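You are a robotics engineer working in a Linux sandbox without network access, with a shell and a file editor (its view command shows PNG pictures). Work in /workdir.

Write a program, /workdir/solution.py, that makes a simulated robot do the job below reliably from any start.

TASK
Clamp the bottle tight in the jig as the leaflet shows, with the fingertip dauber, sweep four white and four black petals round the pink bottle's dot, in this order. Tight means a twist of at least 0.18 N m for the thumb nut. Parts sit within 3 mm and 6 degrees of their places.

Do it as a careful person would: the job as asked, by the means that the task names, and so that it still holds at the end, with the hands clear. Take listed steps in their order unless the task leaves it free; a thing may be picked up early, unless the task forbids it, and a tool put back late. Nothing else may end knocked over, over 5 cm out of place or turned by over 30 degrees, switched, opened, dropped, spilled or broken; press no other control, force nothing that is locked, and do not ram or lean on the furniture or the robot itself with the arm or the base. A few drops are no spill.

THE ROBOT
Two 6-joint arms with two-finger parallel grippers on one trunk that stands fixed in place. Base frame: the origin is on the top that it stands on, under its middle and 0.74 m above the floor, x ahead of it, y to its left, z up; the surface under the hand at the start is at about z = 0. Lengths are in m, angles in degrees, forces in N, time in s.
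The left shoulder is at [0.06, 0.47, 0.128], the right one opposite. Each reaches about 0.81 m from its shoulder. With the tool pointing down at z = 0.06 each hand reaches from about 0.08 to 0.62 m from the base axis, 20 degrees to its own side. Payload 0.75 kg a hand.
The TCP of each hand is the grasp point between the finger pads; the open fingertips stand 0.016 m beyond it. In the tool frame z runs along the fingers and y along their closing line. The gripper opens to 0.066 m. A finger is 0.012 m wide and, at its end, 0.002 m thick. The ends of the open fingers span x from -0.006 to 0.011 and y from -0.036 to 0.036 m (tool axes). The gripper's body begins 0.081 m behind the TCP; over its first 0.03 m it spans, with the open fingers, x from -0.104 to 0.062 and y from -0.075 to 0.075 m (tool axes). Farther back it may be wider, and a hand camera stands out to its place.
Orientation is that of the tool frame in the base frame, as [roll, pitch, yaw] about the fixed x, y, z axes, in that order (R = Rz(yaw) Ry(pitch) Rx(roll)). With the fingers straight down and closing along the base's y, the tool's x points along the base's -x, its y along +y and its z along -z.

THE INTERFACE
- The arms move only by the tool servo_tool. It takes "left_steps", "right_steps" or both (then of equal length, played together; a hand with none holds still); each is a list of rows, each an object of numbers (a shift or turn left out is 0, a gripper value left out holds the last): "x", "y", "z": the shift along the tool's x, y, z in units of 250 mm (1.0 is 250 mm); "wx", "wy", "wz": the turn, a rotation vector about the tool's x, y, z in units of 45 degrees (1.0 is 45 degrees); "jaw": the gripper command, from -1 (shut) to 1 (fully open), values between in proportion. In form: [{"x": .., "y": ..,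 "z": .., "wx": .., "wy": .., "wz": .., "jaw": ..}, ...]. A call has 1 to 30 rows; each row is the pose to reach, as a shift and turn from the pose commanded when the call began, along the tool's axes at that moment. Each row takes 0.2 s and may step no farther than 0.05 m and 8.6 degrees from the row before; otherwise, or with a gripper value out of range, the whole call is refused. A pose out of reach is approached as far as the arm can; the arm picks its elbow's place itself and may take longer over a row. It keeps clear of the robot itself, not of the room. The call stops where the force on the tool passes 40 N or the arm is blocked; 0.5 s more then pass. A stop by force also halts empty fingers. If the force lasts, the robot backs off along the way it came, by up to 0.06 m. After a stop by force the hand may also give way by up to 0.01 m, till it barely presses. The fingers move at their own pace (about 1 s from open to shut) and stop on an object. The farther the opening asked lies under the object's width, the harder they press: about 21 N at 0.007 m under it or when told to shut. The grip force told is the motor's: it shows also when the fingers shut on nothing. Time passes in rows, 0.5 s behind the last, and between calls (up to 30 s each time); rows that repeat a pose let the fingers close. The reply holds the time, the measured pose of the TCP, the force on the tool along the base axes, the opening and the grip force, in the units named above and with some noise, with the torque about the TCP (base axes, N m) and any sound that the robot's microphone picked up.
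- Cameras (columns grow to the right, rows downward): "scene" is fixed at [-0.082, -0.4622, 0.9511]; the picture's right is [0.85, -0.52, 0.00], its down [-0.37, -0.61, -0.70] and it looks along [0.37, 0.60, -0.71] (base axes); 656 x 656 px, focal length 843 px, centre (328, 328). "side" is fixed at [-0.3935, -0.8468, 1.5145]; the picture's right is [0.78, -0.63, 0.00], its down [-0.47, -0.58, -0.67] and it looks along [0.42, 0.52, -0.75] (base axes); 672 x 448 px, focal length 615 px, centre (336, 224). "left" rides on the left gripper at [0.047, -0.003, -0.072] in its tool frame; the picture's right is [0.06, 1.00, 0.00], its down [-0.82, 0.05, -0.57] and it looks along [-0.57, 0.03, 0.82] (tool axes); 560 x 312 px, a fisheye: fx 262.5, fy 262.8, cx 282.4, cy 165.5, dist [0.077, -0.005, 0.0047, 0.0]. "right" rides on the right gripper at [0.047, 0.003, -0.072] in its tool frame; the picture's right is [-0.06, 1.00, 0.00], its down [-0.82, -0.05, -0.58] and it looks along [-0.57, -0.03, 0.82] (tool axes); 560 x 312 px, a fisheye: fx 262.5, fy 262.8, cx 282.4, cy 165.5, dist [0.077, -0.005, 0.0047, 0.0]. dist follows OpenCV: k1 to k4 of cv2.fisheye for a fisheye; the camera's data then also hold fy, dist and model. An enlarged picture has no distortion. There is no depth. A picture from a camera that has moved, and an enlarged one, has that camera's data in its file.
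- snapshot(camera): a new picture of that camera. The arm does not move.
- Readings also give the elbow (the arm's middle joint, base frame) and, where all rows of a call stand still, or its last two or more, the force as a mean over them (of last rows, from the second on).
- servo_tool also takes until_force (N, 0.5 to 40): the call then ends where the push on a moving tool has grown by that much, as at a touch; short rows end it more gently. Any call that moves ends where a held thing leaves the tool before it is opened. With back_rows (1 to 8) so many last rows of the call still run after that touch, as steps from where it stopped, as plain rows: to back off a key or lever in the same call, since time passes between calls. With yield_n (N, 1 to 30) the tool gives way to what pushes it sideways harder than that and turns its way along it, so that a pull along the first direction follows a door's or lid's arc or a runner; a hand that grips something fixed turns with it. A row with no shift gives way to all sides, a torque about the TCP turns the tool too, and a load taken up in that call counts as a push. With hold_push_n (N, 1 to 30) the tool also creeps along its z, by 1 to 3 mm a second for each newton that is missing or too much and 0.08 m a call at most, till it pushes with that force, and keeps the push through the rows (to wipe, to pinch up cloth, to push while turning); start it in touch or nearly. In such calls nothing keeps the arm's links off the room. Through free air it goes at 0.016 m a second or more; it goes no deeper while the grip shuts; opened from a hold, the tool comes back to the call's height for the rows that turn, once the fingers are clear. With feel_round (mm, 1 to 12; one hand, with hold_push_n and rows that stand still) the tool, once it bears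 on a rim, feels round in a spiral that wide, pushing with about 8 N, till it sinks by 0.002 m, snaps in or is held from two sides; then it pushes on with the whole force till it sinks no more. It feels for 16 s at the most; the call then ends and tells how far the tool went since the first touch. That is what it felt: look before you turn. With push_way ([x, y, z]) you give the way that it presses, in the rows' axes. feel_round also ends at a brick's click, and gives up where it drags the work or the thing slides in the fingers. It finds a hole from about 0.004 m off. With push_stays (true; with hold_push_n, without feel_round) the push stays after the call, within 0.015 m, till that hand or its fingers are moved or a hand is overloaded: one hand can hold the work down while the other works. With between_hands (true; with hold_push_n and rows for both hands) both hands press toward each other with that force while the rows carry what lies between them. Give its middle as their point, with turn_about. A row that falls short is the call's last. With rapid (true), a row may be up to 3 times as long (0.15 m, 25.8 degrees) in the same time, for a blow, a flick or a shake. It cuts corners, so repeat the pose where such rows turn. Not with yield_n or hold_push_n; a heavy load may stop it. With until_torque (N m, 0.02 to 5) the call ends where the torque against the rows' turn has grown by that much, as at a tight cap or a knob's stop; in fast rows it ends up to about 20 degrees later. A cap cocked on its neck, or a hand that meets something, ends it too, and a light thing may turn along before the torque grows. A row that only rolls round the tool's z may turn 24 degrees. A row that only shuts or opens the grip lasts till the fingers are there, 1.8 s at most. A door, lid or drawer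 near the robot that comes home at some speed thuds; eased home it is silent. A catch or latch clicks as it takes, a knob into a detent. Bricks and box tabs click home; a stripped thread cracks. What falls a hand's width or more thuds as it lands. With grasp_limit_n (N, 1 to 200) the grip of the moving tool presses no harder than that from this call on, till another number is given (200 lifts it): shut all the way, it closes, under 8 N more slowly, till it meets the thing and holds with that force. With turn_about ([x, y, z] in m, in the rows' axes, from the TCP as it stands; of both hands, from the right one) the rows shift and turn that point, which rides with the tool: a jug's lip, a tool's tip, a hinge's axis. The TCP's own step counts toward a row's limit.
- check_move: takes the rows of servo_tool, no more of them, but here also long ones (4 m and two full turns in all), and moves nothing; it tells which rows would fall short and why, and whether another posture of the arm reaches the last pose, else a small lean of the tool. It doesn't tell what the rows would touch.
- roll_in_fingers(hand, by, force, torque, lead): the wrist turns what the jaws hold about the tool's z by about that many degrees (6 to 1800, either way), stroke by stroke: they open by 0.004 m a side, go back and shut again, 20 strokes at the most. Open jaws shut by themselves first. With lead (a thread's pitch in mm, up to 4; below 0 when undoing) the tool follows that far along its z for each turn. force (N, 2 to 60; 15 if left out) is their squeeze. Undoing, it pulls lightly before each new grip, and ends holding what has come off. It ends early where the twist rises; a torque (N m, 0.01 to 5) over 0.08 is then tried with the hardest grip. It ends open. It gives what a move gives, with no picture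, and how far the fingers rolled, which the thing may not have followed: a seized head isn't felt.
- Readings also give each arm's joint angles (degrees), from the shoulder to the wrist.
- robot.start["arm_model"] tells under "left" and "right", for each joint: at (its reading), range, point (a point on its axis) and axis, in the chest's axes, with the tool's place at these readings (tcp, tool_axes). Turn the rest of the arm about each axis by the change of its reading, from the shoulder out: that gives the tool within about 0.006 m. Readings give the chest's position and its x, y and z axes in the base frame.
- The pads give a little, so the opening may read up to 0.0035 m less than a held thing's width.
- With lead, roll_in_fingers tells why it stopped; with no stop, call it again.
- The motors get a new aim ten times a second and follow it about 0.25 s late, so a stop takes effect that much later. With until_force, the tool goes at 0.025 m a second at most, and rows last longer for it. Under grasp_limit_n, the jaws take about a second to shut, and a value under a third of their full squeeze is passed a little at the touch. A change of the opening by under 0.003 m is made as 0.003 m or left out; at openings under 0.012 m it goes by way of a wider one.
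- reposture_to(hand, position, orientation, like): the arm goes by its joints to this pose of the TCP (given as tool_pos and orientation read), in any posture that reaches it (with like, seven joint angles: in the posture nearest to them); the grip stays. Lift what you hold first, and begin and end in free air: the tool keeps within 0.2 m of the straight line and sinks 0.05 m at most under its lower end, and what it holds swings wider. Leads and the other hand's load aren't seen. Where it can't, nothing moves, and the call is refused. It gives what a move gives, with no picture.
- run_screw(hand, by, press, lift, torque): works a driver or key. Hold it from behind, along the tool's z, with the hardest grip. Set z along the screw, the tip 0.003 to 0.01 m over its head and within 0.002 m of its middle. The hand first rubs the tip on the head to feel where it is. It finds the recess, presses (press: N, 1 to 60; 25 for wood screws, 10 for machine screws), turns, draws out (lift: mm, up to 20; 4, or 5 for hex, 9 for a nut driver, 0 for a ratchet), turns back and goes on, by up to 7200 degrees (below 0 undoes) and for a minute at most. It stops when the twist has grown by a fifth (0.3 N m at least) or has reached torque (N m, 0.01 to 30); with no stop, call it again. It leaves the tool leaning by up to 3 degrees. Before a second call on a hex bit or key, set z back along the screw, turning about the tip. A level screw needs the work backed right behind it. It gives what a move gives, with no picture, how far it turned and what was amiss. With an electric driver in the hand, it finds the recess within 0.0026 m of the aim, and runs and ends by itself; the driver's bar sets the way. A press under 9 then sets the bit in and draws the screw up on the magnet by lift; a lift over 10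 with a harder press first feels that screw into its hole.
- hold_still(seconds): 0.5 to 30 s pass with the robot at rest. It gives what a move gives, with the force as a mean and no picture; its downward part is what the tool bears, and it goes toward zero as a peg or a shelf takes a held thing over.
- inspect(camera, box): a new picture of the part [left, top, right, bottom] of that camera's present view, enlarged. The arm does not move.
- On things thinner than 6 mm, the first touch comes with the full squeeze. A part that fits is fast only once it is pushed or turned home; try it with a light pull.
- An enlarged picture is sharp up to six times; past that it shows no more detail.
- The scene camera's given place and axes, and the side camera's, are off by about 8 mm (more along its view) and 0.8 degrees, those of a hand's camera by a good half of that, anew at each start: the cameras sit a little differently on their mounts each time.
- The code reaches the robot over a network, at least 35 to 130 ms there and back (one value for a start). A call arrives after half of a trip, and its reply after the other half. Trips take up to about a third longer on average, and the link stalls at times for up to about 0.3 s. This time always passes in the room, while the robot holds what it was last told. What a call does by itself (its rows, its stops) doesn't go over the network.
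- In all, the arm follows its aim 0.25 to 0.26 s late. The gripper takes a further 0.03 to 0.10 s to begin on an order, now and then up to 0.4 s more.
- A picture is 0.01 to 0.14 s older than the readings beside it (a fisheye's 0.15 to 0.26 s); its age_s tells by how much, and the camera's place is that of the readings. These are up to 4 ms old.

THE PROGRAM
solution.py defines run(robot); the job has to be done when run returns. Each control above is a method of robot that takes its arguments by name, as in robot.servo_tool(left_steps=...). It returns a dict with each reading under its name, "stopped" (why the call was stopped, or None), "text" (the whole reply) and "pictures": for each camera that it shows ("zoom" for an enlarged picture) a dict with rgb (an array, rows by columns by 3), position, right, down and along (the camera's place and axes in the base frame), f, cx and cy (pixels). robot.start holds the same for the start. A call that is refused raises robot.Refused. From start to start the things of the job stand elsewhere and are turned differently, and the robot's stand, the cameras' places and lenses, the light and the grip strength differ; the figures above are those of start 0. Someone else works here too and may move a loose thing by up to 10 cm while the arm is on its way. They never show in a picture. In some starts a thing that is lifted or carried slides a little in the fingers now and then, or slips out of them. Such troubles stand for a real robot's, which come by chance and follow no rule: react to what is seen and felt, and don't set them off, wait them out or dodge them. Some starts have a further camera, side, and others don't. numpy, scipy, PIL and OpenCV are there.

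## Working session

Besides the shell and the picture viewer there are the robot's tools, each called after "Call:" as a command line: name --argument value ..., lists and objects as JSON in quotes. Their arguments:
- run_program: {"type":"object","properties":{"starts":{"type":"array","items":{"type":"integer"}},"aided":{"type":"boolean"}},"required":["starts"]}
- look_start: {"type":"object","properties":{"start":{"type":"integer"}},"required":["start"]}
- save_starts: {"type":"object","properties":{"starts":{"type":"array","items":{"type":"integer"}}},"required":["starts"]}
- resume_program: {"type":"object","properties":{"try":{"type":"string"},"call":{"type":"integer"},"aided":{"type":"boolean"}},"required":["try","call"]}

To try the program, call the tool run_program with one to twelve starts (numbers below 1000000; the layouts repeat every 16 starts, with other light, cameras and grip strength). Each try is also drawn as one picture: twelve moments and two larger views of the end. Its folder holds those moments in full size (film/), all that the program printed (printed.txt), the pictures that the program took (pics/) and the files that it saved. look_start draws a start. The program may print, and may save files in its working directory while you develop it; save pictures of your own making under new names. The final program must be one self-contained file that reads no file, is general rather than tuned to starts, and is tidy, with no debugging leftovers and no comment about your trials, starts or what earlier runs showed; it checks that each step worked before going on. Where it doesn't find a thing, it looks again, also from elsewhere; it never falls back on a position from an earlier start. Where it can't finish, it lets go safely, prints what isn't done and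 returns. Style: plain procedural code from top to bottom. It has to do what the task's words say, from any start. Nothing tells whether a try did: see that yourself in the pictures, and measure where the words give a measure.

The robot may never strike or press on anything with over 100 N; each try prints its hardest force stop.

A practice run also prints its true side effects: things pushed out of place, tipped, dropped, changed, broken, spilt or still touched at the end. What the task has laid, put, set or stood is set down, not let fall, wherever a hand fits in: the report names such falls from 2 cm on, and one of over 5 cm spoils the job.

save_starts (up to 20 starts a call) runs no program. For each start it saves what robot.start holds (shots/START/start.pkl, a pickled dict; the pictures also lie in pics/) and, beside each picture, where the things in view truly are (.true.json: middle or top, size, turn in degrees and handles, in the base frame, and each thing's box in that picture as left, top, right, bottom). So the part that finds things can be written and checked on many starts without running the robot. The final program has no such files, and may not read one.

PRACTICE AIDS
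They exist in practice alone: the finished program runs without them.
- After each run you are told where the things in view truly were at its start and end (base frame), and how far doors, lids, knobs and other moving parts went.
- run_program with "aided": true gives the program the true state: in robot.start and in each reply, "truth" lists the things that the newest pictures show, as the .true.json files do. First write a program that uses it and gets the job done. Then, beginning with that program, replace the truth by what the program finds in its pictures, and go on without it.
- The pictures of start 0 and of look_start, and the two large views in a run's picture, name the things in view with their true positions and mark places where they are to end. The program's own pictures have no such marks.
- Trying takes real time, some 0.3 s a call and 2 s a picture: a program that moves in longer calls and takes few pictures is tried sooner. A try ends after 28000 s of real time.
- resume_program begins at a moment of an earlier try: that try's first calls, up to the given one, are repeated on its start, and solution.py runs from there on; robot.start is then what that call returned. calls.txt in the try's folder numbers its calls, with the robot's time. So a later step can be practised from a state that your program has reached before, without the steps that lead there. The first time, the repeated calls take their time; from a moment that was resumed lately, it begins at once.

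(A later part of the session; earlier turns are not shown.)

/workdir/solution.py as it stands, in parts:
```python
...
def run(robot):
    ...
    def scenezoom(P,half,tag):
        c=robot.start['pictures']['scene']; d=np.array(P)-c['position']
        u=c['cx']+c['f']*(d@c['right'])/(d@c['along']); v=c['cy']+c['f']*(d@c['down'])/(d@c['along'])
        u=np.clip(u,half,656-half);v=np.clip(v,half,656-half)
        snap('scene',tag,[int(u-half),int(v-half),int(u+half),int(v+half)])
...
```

View /tmp/a.png

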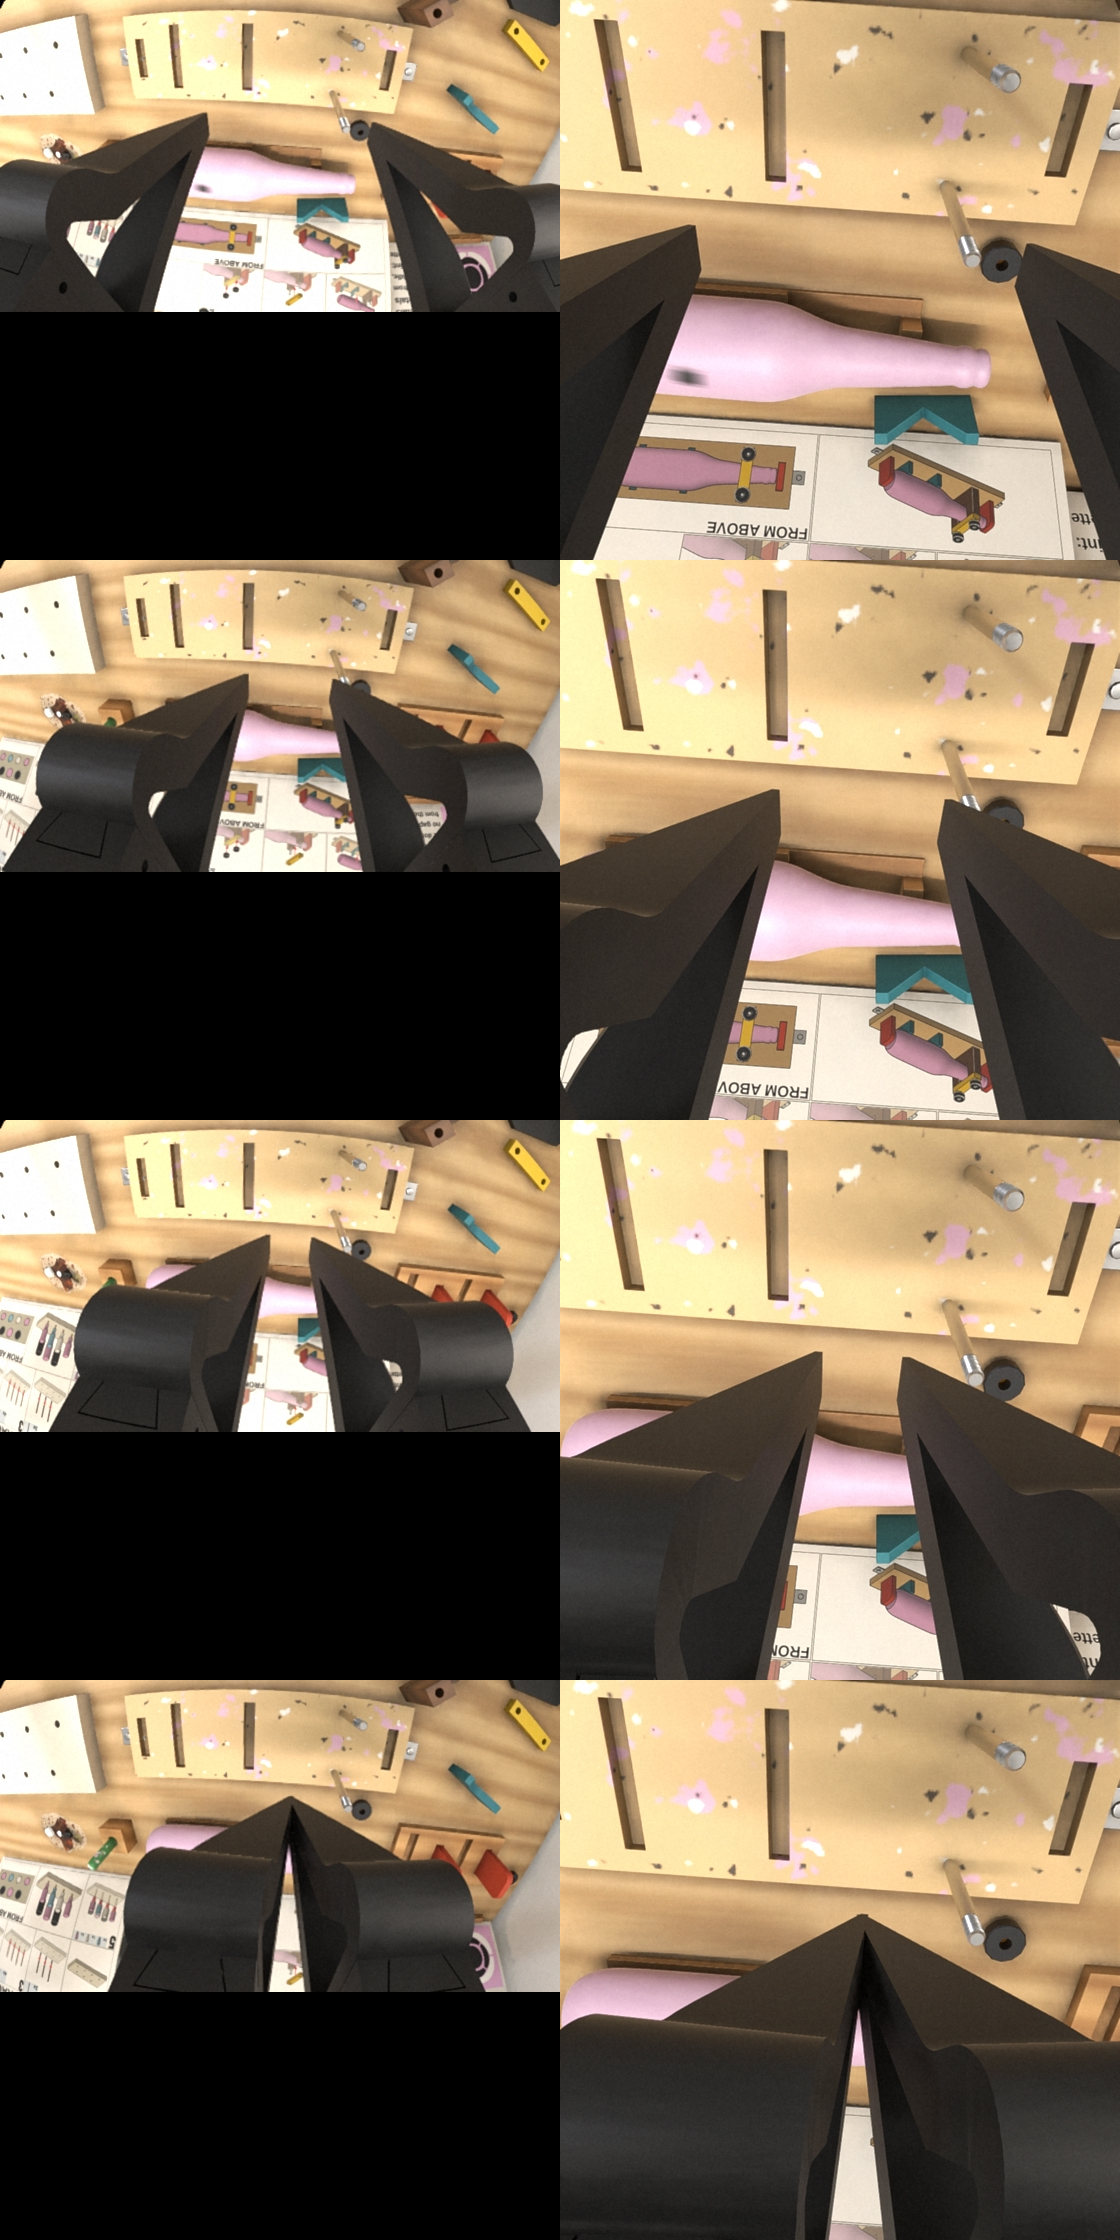

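View /tmp/b.png

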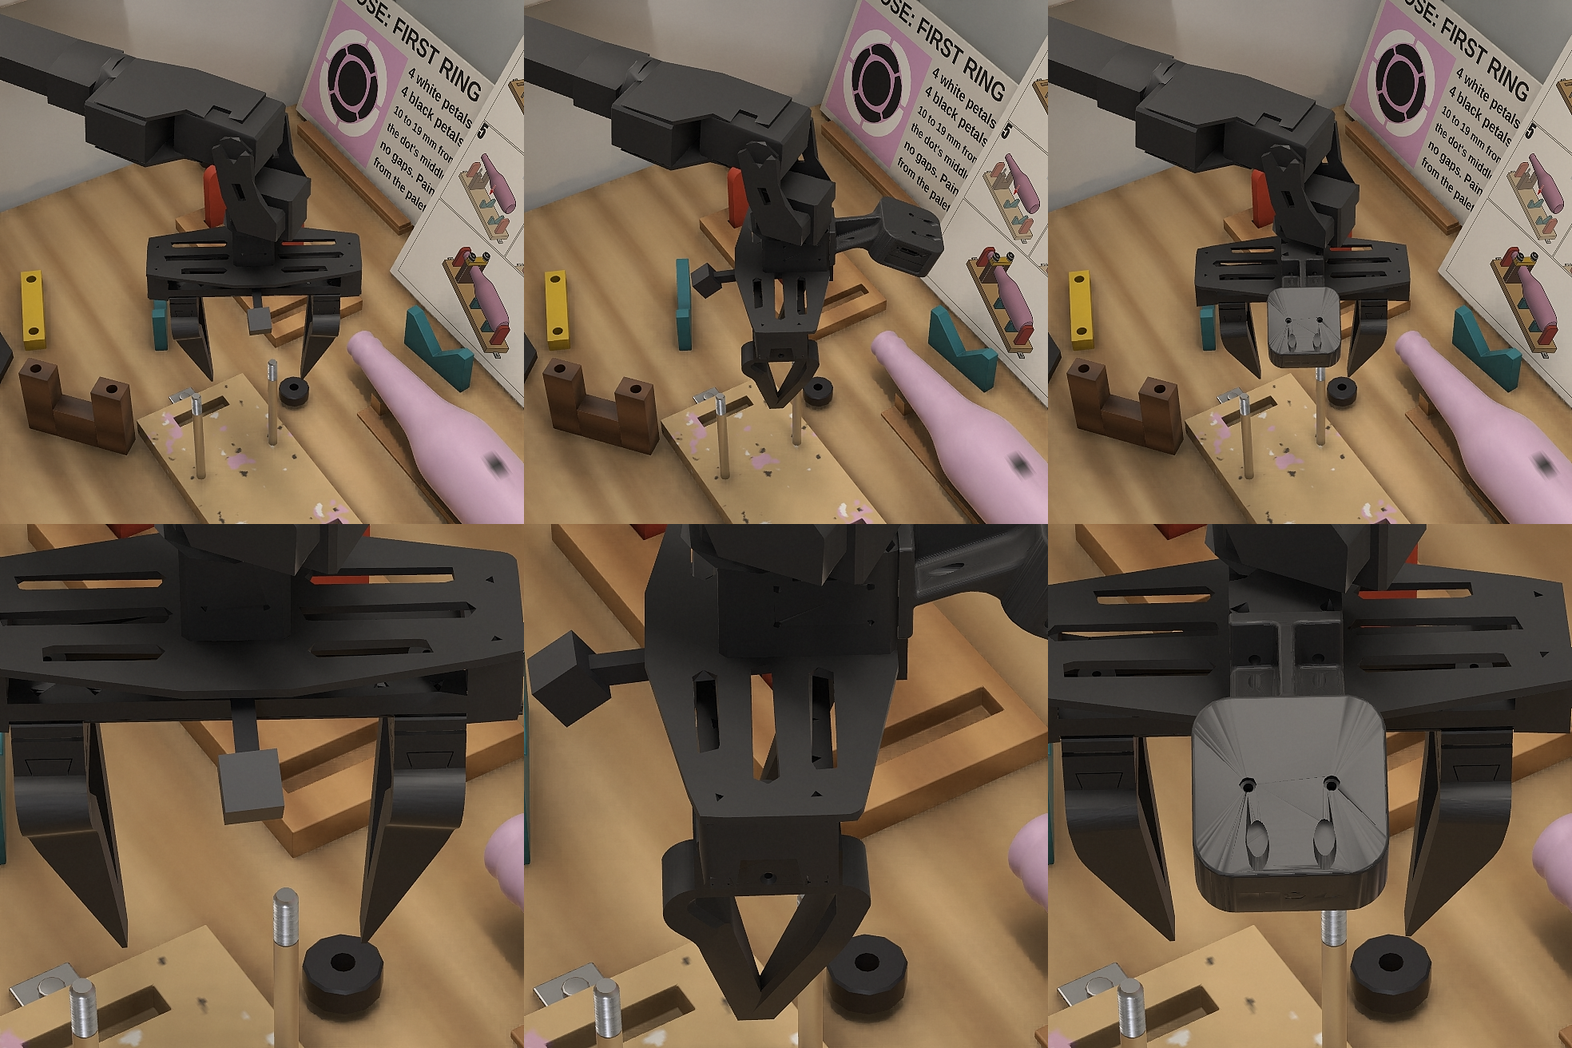

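```bash
mkdir -p /workdir/src; cd /workdir; cat > src/a_geom.py <<'E'
import cv2
import numpy as np
from scipy.spatial import ConvexHull
from scipy.spatial.transform import Rotation

MM = 0.001
DEG = np.pi / 180


# ---------------------------------------------------------------- poses (4 x 4 matrices)

def pose(p=(0, 0, 0), R=np.eye(3)):
    T = np.eye(4)
    T[:3, :3], T[:3, 3] = R, p
    return T


def shift(x=0.0, y=0.0, z=0.0):
    return pose((x, y, z))


def turn(axis, degrees):
    return pose(R=Rotation.from_euler(axis, degrees, degrees=True).as_matrix())


def inv(T):
    return pose(-T[:3, :3].T @ T[:3, 3], T[:3, :3].T)


def carry(T, points):
    return np.asarray(points) @ T[:3, :3].T + T[:3, 3]


def from_vector(v):
    return pose(v[:3], Rotation.from_rotvec(v[3:]).as_matrix())


def to_vector(T):
    return np.r_[T[:3, 3], Rotation.from_matrix(T[:3, :3]).as_rotvec()]


def unit(v):
    return v / np.maximum(np.linalg.norm(v, axis=-1, keepdims=True), 1e-12)


def heading(T):
    return np.arctan2(T[1, 0], T[0, 0]) / DEG


def wrap(degrees, period=360):
    return (degrees + period / 2) % period - period / 2


def spread(mm, degrees):
    """Six standard deviations of a pose, from millimetres and degrees (one figure or three each)."""
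    return np.r_[np.ones(3) * mm * MM, np.ones(3) * degrees * DEG]

E
cat > dev_vis.py <<'E'
exec(open('/workdir/src/a_geom.py').read())
def line(a,b,step=2.5):
    a,b=np.array(a,float),np.array(b,float); L=np.linalg.norm(b-a); n=max(2,int(L/step))
    s=np.linspace(min(1.5/L,0.3),1-min(1.5/L,0.3),n)[:,None]
    return np.c_[a+s*(b-a),np.tile((b-a)/L,(n,1))]
E
echo
```

```text
(no output)
```

```bash
cd /workdir; cat > src/c_vision.py <<'E'

# ---------------------------------------------------------------- pictures and edge fitting

def prepare(picture):
    """A picture's lens data, with a smoothed copy in which edges count by their contrast."""
    view = dict(picture)
    view["image"] = cv2.GaussianBlur(np.log(picture["rgb"].astype(np.float32) + 20), (0, 0), 0.7)
    view["told"] = pose(picture["position"],
                        Rotation.from_matrix(np.c_[picture["right"], picture["down"], picture["along"]]).as_matrix())
    return view


def project(view, points):
    """Pixels of points given in the camera's frame."""
    x, y, z = points[..., 0], points[..., 1], points[..., 2]
    if view.get("model") == "fisheye":
        r = np.maximum(np.hypot(x, y), 1e-9)
        angle = np.minimum(np.arctan2(r, z), 1.5)
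        scale = angle * np.polyval(np.r_[view["dist"][::-1], 1], angle ** 2) / r
    else:
        scale = 1 / np.maximum(z, 1e-3)
    return np.stack([view["cx"] + view["f"] * x * scale, view["cy"] + view.get("fy", view["f"]) * y * scale], -1)


def rays(view, pixels):
    """Unit directions of pixels in the camera's frame."""
    xy = (np.asarray(pixels, float) - [view["cx"], view["cy"]]) / [view["f"], view.get("fy", view["f"])]
    if view.get("model") != "fisheye":
        return unit(np.concatenate([xy, np.ones_like(xy[..., :1])], -1))
    table = np.linspace(0, 1.5, 300)
    angle = np.interp(np.linalg.norm(xy, axis=-1, keepdims=True),
                      table * np.polyval(np.r_[view["dist"][::-1], 1], table ** 2), table)
    return np.concatenate([unit(xy) * np.sin(angle), np.cos(angle)], -1)


def on_level(view, camera, pixels, z):
    """Where the rays through these pixels meet the level plane at height z."""
    ways = rays(view, pixels) @ camera[:3, :3].T
    return camera[:3, 3] + ways * (z - camera[2, 3]) / np.minimum(ways[..., 2:], -1e-3)


def in_frame(view, pixels, margin=3):
    rows, columns = view["rgb"].shape[:2]
    return ((pixels >= margin) & (pixels <= [columns - 1 - margin, rows - 1 - margin])).all(-1)


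def sample(image, pixels):
    flat = pixels.reshape(len(pixels), -1, 2).astype(np.float32)
    values = cv2.remap(image, flat, None, cv2.INTER_LINEAR, borderMode=cv2.BORDER_REPLICATE)
    return values.reshape(pixels.shape[:-1] + image.shape[2:])


def hidden(eye, points, things):
    """Which points lie behind a solid of these things, seen from the eye."""
    covered = np.zeros(len(points), bool)
    for thing in things:
        back = inv(thing["pose"])
        start, ends = carry(back, eye), carry(back, points)
        for planes in thing["shape"]["solids"]:
            gap = planes[:, :3] @ start + planes[:, 3]
            rate = (ends - start) @ planes[:, :3].T
            crossing = -gap / np.where(np.abs(rate) < 1e-12, 1e-12, rate)
            enter = np.where(rate < 0, crossing, 0).max(1)
            leave = np.where(rate >= 0, crossing, 1).min(1)
            covered |= enter < leave
    return covered


def outline(thing, eye):
    """Points and directions, in the thing's frame, of its edges and of its round parts' contours."""
    eye = carry(inv(thing["pose"]), eye)
    rows = [thing["shape"]["edges"]]
    for origin, axis, s, r, slope in thing["shape"]["lathes"]:
        along = (eye - origin) @ axis
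        across = eye - origin - along * axis
        toward, aside = unit(across), np.cross(axis, unit(across))
        cosine = (r + slope * (along - s)) / max(np.linalg.norm(across), 1e-6)
        seen = np.abs(cosine) < 0.95
        for side in (1, -1):
            out = np.outer(cosine[seen], toward) + side * np.outer(np.sqrt(1 - cosine[seen] ** 2), aside)
            points = origin + np.outer(s[seen], axis) + r[seen, None] * out
            rows.append(np.c_[points, unit(np.cross(out - np.outer(slope[seen], axis), eye - points))])
    return np.concatenate(rows)


def traces(view, relative, edges):
    """Pixels and unit normals of edge points; relative is their thing's pose in the camera's frame."""
    points = carry(relative, edges[:, :3])
    pixels = project(view, points)
    along = project(view, points + 1e-4 * edges[:, 3:] @ relative[:3, :3].T) - pixels
    return pixels, unit(along[:, ::-1] * [1, -1])


def visible_edges(view, camera, thing, blockers):
    edges = outline(thing, camera[:3, 3])
    points = carry(thing["pose"], edges[:, :3])
    sight = unit(points - camera[:3, 3])
    keep = in_frame(view, project(view, carry(inv(camera), points))) & (sight @ camera[:3, 2] > 0.3)
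    keep &= np.abs((sight * (edges[:, 3:] @ thing["pose"][:3, :3].T)).sum(1)) < 0.995
    edges, points = edges[keep], points[keep]
    return edges[~hidden(camera[:3, 3], points, [thing] + [b for b in blockers if b is not thing])]


def nearest_steps(view, pixels, normals, reach):
    """For each point, the distance along its normal to the likeliest colour step, and its strength."""
    offsets = np.arange(-reach - 1.5, reach + 1.6, 0.5)
    tangents = normals[:, ::-1] * [1, -1]
    lines = pixels[:, None] + offsets[:, None] * normals[:, None]
    profile = sum(sample(view["image"], lines + k * tangents[:, None]) for k in (-2, -1, 0, 1, 2)) / 5
    slope = np.linalg.norm(profile[:, 4:] - profile[:, :-4], axis=-1)
    middle, before, after = slope[:, 1:-1], slope[:, :-2], slope[:, 2:]
    places = offsets[3:-3] + 0.25 * (after - before) / np.maximum(2 * middle - before - after, 1e-6)
    peaks = (middle >= before) & (middle > after)
    merit = np.where(peaks, np.sqrt(np.minimum(middle, 0.8)) * np.exp(-0.5 * (offsets[3:-3] / (0.8 * reach)) ** 2), 0)
    best = merit.argmax(1)[:, None]
    strength = np.take_along_axis(np.where(peaks, middle, 0), best, 1)[:, 0]
    return np.where(strength > 0, np.take_along_axis(places, best, 1)[:, 0], 0), strength


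def edge_rates(view, relative, edges, normals):
    """How far the edge points move along their normals as their thing shifts and turns in its own frame."""
    points = carry(relative, edges[:, :3])
    base = project(view, points)
    push = np.stack([((project(view, points + 1e-5 * axis) - base) * normals).sum(1) / 1e-5
                     for axis in relative[:3, :3].T], 1)
    return np.c_[push, np.cross(edges[:, :3], push)]


def transfer(T):
    """Carries a small shift and turn from the frame at T to the frame that T is given in."""
    A = np.zeros((6, 6))
    A[:3, :3] = A[3:, 3:] = T[:3, :3]
    A[:3, 3:] = np.cross(T[:3, 3], T[:3, :3].T).T
    return A


def fit(views, camera, things, blockers=(), doubt=None, reaches=(8, 5, 3, 2, 2)):
    """Moves the camera and the things until the things' edges lie on the pictures' colour steps.

    The views share one camera. doubt is the covariance of its pose (None: it is fixed); a thing's
    "spread" tells how far it may be from its "guess". Each thing gets a new "pose", its "match"
    (the share of its edges that were found) and their "count". Returns the camera's pose.
    """
    first, size = camera, 6 * (len(things) + 1)
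    finest = min(view["f"] for view in views)
    for reach in reaches:
        found = []
        for view in views:
            span = min(reach * (view["f"] / finest if reach > 2 else 1), 30)
            for k, thing in enumerate(things):
                edges = visible_edges(view, camera, thing, list(things) + list(blockers))
                if len(edges):
                    pixels, normals = traces(view, inv(camera) @ thing["pose"], edges)
                    offsets, strength = nearest_steps(view, pixels, normals, span)
                    crowding = np.minimum(1, view["f"] / 400) if len(views) > 1 else 1
                    found.append((view, k, edges, normals, pixels + offsets[:, None] * normals,
                                  crowding * np.clip((strength - 0.04) / 0.15, 0, 1), span))
        for _ in range(3):
            H, g = np.zeros((size, size)), np.zeros(size)
            H[:6, :6] = np.linalg.inv(np.eye(6) * 1e-14 + (0 if doubt is None else doubt))
            g[:6] = -H[:6, :6] @ to_vector(inv(first) @ camera)
            for k, thing in enumerate(things):
                own = slice(6 * k + 6, 6 * k + 12)
                H[own, own] = np.diag(1 / (thing["spread"] ** 2 + 1e-14))
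                g[own] = -H[own, own] @ to_vector(inv(thing["guess"]) @ thing["pose"])
                thing["count"], thing["hits"] = 0, 0
            for view, k, edges, normals, targets, trust, span in found:
                relative = inv(camera) @ things[k]["pose"]
                miss = ((targets - project(view, carry(relative, edges[:, :3]))) * normals).sum(1)
                scale = max(0.35 * span, 0.7)
                weight = trust / (1 + (miss / scale) ** 2) ** 2 / (2 * scale) ** 2
                J = np.zeros((len(edges), size))
                J[:, 6 * k + 6:6 * k + 12] = edge_rates(view, relative, edges, normals)
                J[:, :6] = -J[:, 6 * k + 6:6 * k + 12] @ transfer(inv(relative))
                H += J.T @ (J * weight[:, None])
                g += J.T @ (weight * miss)
                things[k]["count"] += len(edges)
                things[k]["hits"] += ((trust > 0.1) & (np.abs(miss) < 1.2 + 0.0008 * view["f"])).sum()
            step = np.linalg.solve(H, g)
            camera = camera @ from_vector(step[:6])
            for k, thing in enumerate(things):
                thing["pose"] = thing["pose"] @ from_vector(step[6 * k + 6:6 * k + 12])
    for thing in things:
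        thing["match"] = thing["hits"] / max(thing["count"], 1)
    views[0]["doubt"] = np.linalg.inv(H)[:6, :6]
    return camera


def edge_maps(view, slack):
    """For eight edge directions, how strong an edge of that direction lies within slack pixels."""
    dx, dy = (cv2.Sobel(view["image"], cv2.CV_32F, *order) / 4 for order in ((1, 0), (0, 1)))
    total = np.sqrt((dx ** 2 + dy ** 2).sum(-1)) + 1e-6
    disc = cv2.getStructuringElement(cv2.MORPH_ELLIPSE, (2 * slack + 1, 2 * slack + 1))
    maps = []
    for angle in np.arange(8) * np.pi / 8:
        part = np.linalg.norm(dx * np.cos(angle) + dy * np.sin(angle), axis=-1) / total
        strength = (np.clip((total - 0.06) / 0.25, 0, 1) * part ** 10).astype(np.float32)
        maps.append(cv2.GaussianBlur(cv2.dilate(strength, disc), (0, 0), 0.5 * slack + 0.3))
    return np.stack(maps)


def agreement(view, maps, relatives, edges):
    """Mean edge strength under a thing's edges, for many poses of it in the camera's frame."""
    points = np.einsum("kij,nj->kni", relatives[:, :3, :3], edges[:, :3]) + relatives[:, None, :3, 3]
    pixels = project(view, points)
    along = project(view, points + 1e-3 * np.einsum("kij,nj->kni", relatives[:, :3, :3], edges[:, 3:])) - pixels
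    bins = np.round(np.arctan2(-along[..., 0], along[..., 1]) * 8 / np.pi).astype(int) % 8
    inside = in_frame(view, pixels, 1)
    u, v = np.round(np.where(inside[..., None], pixels, 0)).astype(int).transpose(2, 0, 1)
    return np.where(inside, maps[bins, v, u], 0.15).mean(1)


def scatter(T, covariance, count, rng):
    """Poses drawn at random round T, with this covariance in T's own frame."""
    steps = rng.multivariate_normal(np.zeros(6), covariance, count, method="eigh")
    moves = np.tile(np.eye(4), (count, 1, 1))
    moves[:, :3, :3], moves[:, :3, 3] = Rotation.from_rotvec(steps[:, 3:]).as_matrix(), steps[:, :3]
    return T @ moves


def search(view, camera, thing, blockers, covariance, count=2500):
    """The pose of a thing that suits the picture's edges best, within a covariance round its pose."""
    edges = visible_edges(view, camera, thing, blockers)
    if len(edges) < 10:
        return thing["pose"]
    edges = edges[::1 + len(edges) // 160]
    rng = np.random.default_rng(0)
    first = inv(camera) @ thing["pose"]
    precision = np.linalg.inv(covariance + np.eye(6) * 1e-10)
    seeds = first[None]
    for slack, narrowing in ((5, 1.1), (3, 0.35), (2, 0.15), (1, 0.06)):
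        tries = np.concatenate([seeds] + [scatter(T, covariance * narrowing ** 2, count // len(seeds), rng)
                                          for T in seeds])
        away = inv(first) @ tries
        away = np.c_[away[:, :3, 3], Rotation.from_matrix(away[:, :3, :3]).as_rotvec()]
        merit = agreement(view, edge_maps(view, slack), tries, edges) - 0.002 * ((away @ precision) * away).sum(1)
        seeds = tries[np.argsort(-merit)[:12]]
    return camera @ seeds[0]


def placed(shape, T, mm=0.0, degrees=0.0):
    """A thing of this shape, believed to be at T within so many millimetres and degrees."""
    return {"shape": shape, "pose": T, "guess": T, "spread": spread(np.array(mm), np.array(degrees))}

E
cat > src/b_shapes.py <<'E'

# ---------------------------------------------------------------- shapes (built from millimetres)

def stroke(a, b, pitch=2.0):
    """Points along a straight edge, each with the edge's direction."""
    a, b = np.array(a, float), np.array(b, float)
    length = np.linalg.norm(b - a)
    trim = min(1.0 / length, 0.3)
    s = np.linspace(trim, 1 - trim, max(1, int(length / pitch)))[:, None]
    return np.c_[(a + s * (b - a)) * MM, np.tile((b - a) / length, (len(s), 1))]


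def polygon(corners, pitch=2.0):
    return np.concatenate([stroke(a, b, pitch) for a, b in zip(corners, np.roll(corners, -1, 0))])


def rectangle(y, width, depth, z, pitch=2.0):
    return polygon([(a * width / 2, y + b * depth / 2, z) for a, b in ((1, 1), (-1, 1), (-1, -1), (1, -1))], pitch)


def ring(x, y, z, radius, count=24):
    a = np.arange(count) * 2 * np.pi / count
    return np.c_[np.c_[x + radius * np.cos(a), y + radius * np.sin(a), z + 0 * a] * MM, -np.sin(a), np.cos(a), 0 * a]


def plate_edges(profile, thickness, smooth=()):
    """Edges of an upright plate with this (x, z) profile; smooth corners have no edge across."""
    half = thickness / 2
    faces = [polygon([(x, y, z) for x, z in profile]) for y in (half, -half)]
    return faces + [stroke((x, -half, z), (x, half, z), 1.0) for k, (x, z) in enumerate(profile) if k not in smooth]


def solid(points, grow=-0.25):
    """The face planes of the points' convex hull, moved outward by grow."""
    planes = np.unique(np.round(ConvexHull(np.array(points, float)).equations, 5), axis=0)
    return np.c_[planes[:, :3], (planes[:, 3] - grow) * MM]


def block(xs, ys, zs, grow=-0.25):
    return solid([(x, y, z) for x in xs for y in ys for z in zs], grow)


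def slab(profile, thickness):
    return solid([(x, y, z) for x, z in profile for y in (thickness / 2, -thickness / 2)])


def turned(origin, axis, profile, grow=-0.4):
    """The convex solid of a (length, radius) profile turned round an axis."""
    u = np.array([1.0, 0, 0])
    v = np.cross(axis, u)
    return solid([np.array(origin) + s * np.array(axis) + r * (u * np.cos(a) + v * np.sin(a))
                  for s, r in profile for a in np.arange(12) * np.pi / 6], grow)


def lathe(origin, axis, profile, pitch=2.0):
    """Samples of a (length, radius) profile, from which a round part's contour is worked out."""
    lengths, radii = np.array(profile, float).T
    s = np.arange(lengths[0] + 0.5, lengths[-1], pitch)
    slope = np.interp(s + 0.5, lengths, radii) - np.interp(s - 0.5, lengths, radii)
    return np.array(origin) * MM, np.array(axis, float), s * MM, np.interp(s, lengths, radii) * MM, slope


def shape(edges, solids, lathes=()):
    return {"edges": np.concatenate([np.zeros((0, 6))] + list(edges)), "solids": solids, "lathes": lathes}

E
cat > dev.py <<'E'
for f in ('a_geom','b_shapes','c_vision'): exec(open(f'/workdir/src/{f}.py').read())
import pickle
from PIL import Image
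np.set_printoptions(precision=2,suppress=True,linewidth=160)
def readpose(r,h): return pose(r[h+'_tool_pos'],Rotation.from_euler('xyz',r[h+'_orientation'],degrees=True).as_matrix())
def show(v): return np.r_[v[:3]/MM,v[3:]/DEG]
def draw(view,camera,things,blockers=(),scale=2,col=(255,0,0)):
    im=cv2.resize(view['rgb'],None,fx=scale,fy=scale,interpolation=cv2.INTER_CUBIC)
    for t in things:
        e=visible_edges(view,camera,t,list(things)+list(blockers))
        if not len(e): continue
        px,n=traces(view,inv(camera)@t['pose'],e)
        o,s=nearest_steps(view,px,n,2)
        for p,oo,ss in zip((px+0.5)*scale-0.5,o,s):
            cv2.circle(im,(int(round(p[0]*16)),int(round(p[1]*16))),12,(0,255,0) if abs(oo)<1.2 and ss>0.055 else col,-1,cv2.LINE_AA,4)
    return im
def tile(ims,out,cols):
    h=max(i.shape[0] for i in ims);w=max(i.shape[1] for i in ims)
    M=np.zeros((h*((len(ims)+cols-1)//cols),w*cols,3),np.uint8)
    for k,i in enumerate(ims): M[(k//cols)*h:(k//cols)*h+i.shape[0],(k%cols)*w:(k%cols)*w+i.shape[1]]=i
    Image.fromarray(M).save(out)
E
cat > /tmp/t1.py <<'E'
exec(open('/workdir/dev.py').read())
import time
def jigshape(p):
    W,L,H=p['W'],p['L'],p['H']
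    E=[rectangle(0,W,L,H,4),rectangle(0,W,L,0,6)]
    for y,w in ((p['y1'],p['ws']),(p['y2'],p['ws']),(p['y3'],p['we']),(p['y4'],p['we'])): E.append(rectangle(y,w,p['d'],H))
    E+=[ring(s*p['sx'],p['sy'],p['sz'],p['rt'],12) for s in(1,-1)]
    return shape(E,[block((-W/2,W/2),(-L/2,L/2),(0,H))]+[turned((s*p['sx'],p['sy'],0),(0,0,1),[(H,4),(p['sz']-1,4)]) for s in(1,-1)],[lathe((s*p['sx'],p['sy'],0),(0,0,1),[(H,p['r']),(p['sz']-2,p['r'])],3) for s in(1,-1)])
P0=dict(W=110,L=350,H=14,y1=-14,y2=-104,y3=-153.5,y4=154.5,ws=82,we=52,d=13,sx=36,sy=90,sz=118,r=4,rt=3.3)
def fingers(o):
    S=[]
    for s in(1,-1):
        S.append(solid([(x,s*(o/2+y),z) for x,y,z in [(6,0,16),(-6,0,16),(6,2,16),(-6,2,16),(30,2,-40),(-30,2,-40),(30,30,-40),(-30,30,-40),(30,30,-70),(-30,30,-70),(30,2,-70),(-30,2,-70)]],4))
    return shape([],S)
if __name__=='__main__':
  JIG=jigshape(P0); ims=[]; out=[]
  for run in (0,3,5):
    D=pickle.load(open(f'/workdir/runs/004_start{run}/log.pkl','rb'))
    for l in D['log']:
        if l['tag']!='jig':continue
        v=prepare(l['pic']);h=l['cam'];T=readpose(l['r'],h)
        fing=placed(fingers(66),T)
        jig=placed(JIG,shift(0.28,0.11,0))
        cov=np.diag(spread(6,3)**2); A=transfer(inv(jig['pose'])@T)
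        t0=time.time()
        Tj=search(v,v['told'],jig,[fing],A@cov@A.T)
        cam=jig['pose']@inv(Tj)@v['told']
        fing=placed(fingers(66),cam@inv(v['told'])@T)
        cam=fit([v],cam,[jig],[fing],np.diag(spread(20,10)**2),(5,3,2,2))
        Tt=cam@inv(v['told'])@T
        print(run,h,show(np.r_[Tt[:3,3]-T[:3,3],to_vector(Tt@inv(T))[3:]]),round(jig['match'],2),jig['count'],round(time.time()-t0,2))
        out.append(dict(run=run,l=l,cam=cam,match=jig['match']))
        if len(ims)<4: ims.append(draw(v,cam,[jig],[fing],1.5))
  tile(ims,'/tmp/a.png',2); pickle.dump(out,open('/tmp/jigfits.pkl','wb'))
E
python3 /tmp/t1.py > /tmp/o.txt; head -70 /tmp/o.txt
```

```text
0 left [-2.34 -1.07  2.23 -2.91  2.   -2.25] 0.98 724 0.95
0 left [-0.9  -1.3   7.16 -3.7   1.65 -0.9 ] 0.99 643 0.88
0 left [ 1.75 -3.27  6.37 -3.73  1.69 -0.64] 1.0 437 0.91
0 left [ 1.67 -1.61  7.2  -3.91  1.77  0.45] 0.96 455 0.88
0 left [ 6.13 -8.03  5.45 -3.15  0.46  0.42] 0.99 356 0.93
0 left [-1.27 -1.35  6.84 -3.92  0.08  0.3 ] 0.96 523 0.81
0 left [ 7.69 -6.05  6.93 -2.53  0.47  0.88] 0.99 414 0.82
0 left [-2.06  1.9   4.9  -3.81  2.19 -0.1 ] 0.99 368 0.83
0 left [ 1.82  0.18  3.27 -3.23  2.35 -0.51] 0.98 526 0.96
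0 left [ 2.61 -4.33  8.3  -3.82 -0.36  0.71] 0.97 690 0.93
0 left [-1.56 -1.95  4.99 -3.24  2.05 -1.41] 0.91 658 0.93
0 left [ 0.41 -1.27  6.93 -4.07  0.33 -0.69] 0.98 574 0.92
0 left [-2.62 -6.21  3.81 -3.15  1.33  0.38] 0.99 358 0.74
0 left [ 6.61 -7.42  6.87 -3.23  0.26  0.81] 1.0 338 0.73
0 left [-0.07 -0.48  4.36 -3.75  1.96 -0.45] 0.99 423 0.99
0 left [ 9.64 -3.55 10.01 -3.32 -0.78  0.89] 0.96 384 0.81
0 left [-0.67 -1.68  4.07 -3.49  1.81  0.2 ] 0.96 590 0.9
0 left [ 2.28  3.23  5.14 -3.56  1.5  -0.27] 0.99 484 0.79
0 left [ 0.94 -1.88  8.47 -3.74  0.8   0.83] 0.96 534 0.88
0 left [ 1.37 -6.27  7.11 -3.4   0.42  0.73] 0.96 639 0.92
0 left [ 4.66 -6.59  6.98 -3.45 -0.11  0.69] 0.99 460 0.99
0 left [-4.58 -2.34  1.16 -2.58  2.46 -0.99] 0.98 561 0.83
0 left [ 2.84 -7.08  4.68 -3.22  1.21  0.35] 0.98 337 0.7
0 left [-0.45 -1.05  4.85 -3.21  3.   -0.25] 0.96 461 0.91
0 left [ 2.84 -4.78  7.71 -2.36  0.77  0.02] 0.98 470 0.99
0 left [ 1.48 -2.65  6.35 -2.43  0.81 -0.17] 0.95 422 0.94
0 left [ 1.55 -2.79  6.41 -2.31  0.68 -0.1 ] 0.96 418 0.92
0 left [ 2.59 -2.02  6.33 -4.31  0.73 -0.03] 0.97 666 0.83
0 left [-2.99 -5.26  7.32 -3.08  0.74  0.2 ] 0.98 691 0.97
0 left [ 2.51 -3.5   9.35 -3.85  0.27  0.53] 1.0 356 0.78
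0 left [-3.7  -2.2   3.77 -3.25  2.14 -0.9 ] 0.93 616 0.95
0 left [ 0.98 -8.    6.91 -2.34  0.91  0.73] 0.98 337 0.94
0 left [ 0.77  0.93  4.14 -3.53  2.78 -1.03] 0.96 492 0.92
0 left [ 6.29 -3.53 10.55 -2.62 -0.17  0.81] 0.99 326 0.98
0 left [-2.27  1.26  4.81 -3.62  1.81 -0.17] 1.0 397 0.88
0 left [-3.28  3.63  3.29 -2.58  2.7   0.24] 1.0 298 0.74
0 right [12.18 -1.37 -3.3  -4.07 -4.17  3.62] 1.0 667 0.88
0 right [14.38  2.25 -3.56 -3.82 -3.73  1.97] 1.0 443 0.96
0 right [12.59  0.78 -4.5  -3.8  -3.72  2.63] 1.0 308 0.81
0 right [  6.13  -0.78 -17.45  -6.38  -1.84   1.48] 1.0 342 0.79
0 right [ 6.68 -2.19 -8.88 -3.96 -2.89  1.32] 1.0 475 0.76
0 right [12.56  3.11 -1.6  -3.8  -3.33  2.45] 0.99 275 0.7
0 right [ 4.3   7.54 -5.36 -4.4  -4.39  1.19] 1.0 358 0.73
0 right [12.59  0.03 -4.28 -3.63 -4.    3.43] 0.99 416 0.92
0 right [10.12  1.87 -3.13 -3.28 -3.62  1.07] 0.98 628 0.85
0 right [ 7.03 -0.92 -2.86 -3.44 -3.35  0.93] 0.98 342 0.78
0 right [11.37  0.7   6.06 -1.33 -4.41  0.8 ] 1.0 344 0.91
0 right [ 8.87 -2.36 -8.92 -4.37 -3.76  3.73] 0.98 409 0.78
0 right [14.58  0.16 -2.89 -3.67 -4.04  3.4 ] 0.96 459 0.83
0 right [  5.69  -4.49 -16.62  -6.05  -2.99   1.29] 0.96 317 0.77
0 right [ 9.31  2.64 -3.88 -4.29 -3.99  3.91] 1.0 230 0.74
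0 right [  6.82  -5.27 -16.31  -6.12  -2.45   1.43] 0.98 385 0.84
3 left [ 4.52 10.99 -7.76  1.07  2.74 -4.31] 0.94 725 0.99
3 left [ 3.13 10.51 -6.14 -0.29  2.32 -4.09] 0.99 561 0.88
3 left [ 2.67  8.32 -5.6  -0.49  2.83 -3.82] 1.0 454 0.95
3 left [ 5.55  8.9  -6.59 -0.93  2.36 -3.24] 0.97 377 0.84
3 left [ 1.01  2.25 -2.53 -2.11  2.19 -3.06] 0.97 324 0.97
3 left [ 3.64  4.96 -4.38 -1.39  1.33 -3.22] 0.95 551 0.76
3 left [ 3.12 -0.03 -5.42 -0.9   1.68 -2.84] 0.99 361 0.75
3 left [ 6.96 10.88 -7.24 -0.23  2.43 -3.25] 0.99 375 0.75
3 left [ 6.45  6.01 -7.14 -0.24  2.72 -3.52] 0.94 598 0.87
3 left [ 1.89  3.9  -3.17 -2.2   1.18 -3.3 ] 0.98 630 0.76
3 left [ 4.02 11.02 -6.97  0.66  2.82 -4.14] 0.91 678 0.8
3 left [ 1.85  9.3  -2.85 -1.66  1.9  -4.11] 0.99 601 0.83
3 left [ 2.98  7.65 -4.94 -0.17  3.09 -2.63] 0.98 330 0.93
3 left [ 1.11  1.61 -2.38 -1.92  1.83 -2.9 ] 0.94 327 0.68
3 left [ 5.95 10.04 -4.6  -0.75  3.1  -3.49] 0.98 491 0.92
3 left [ 3.4  -0.95  0.07 -2.59  0.58 -3.15] 0.97 366 0.76
3 left [ 5.38  8.19 -5.87 -0.78  2.93 -3.  ] 0.96 601 0.92
3 left [ 7.53  5.41 -6.85 -0.96  1.98 -3.68] 0.97 464 0.96
```

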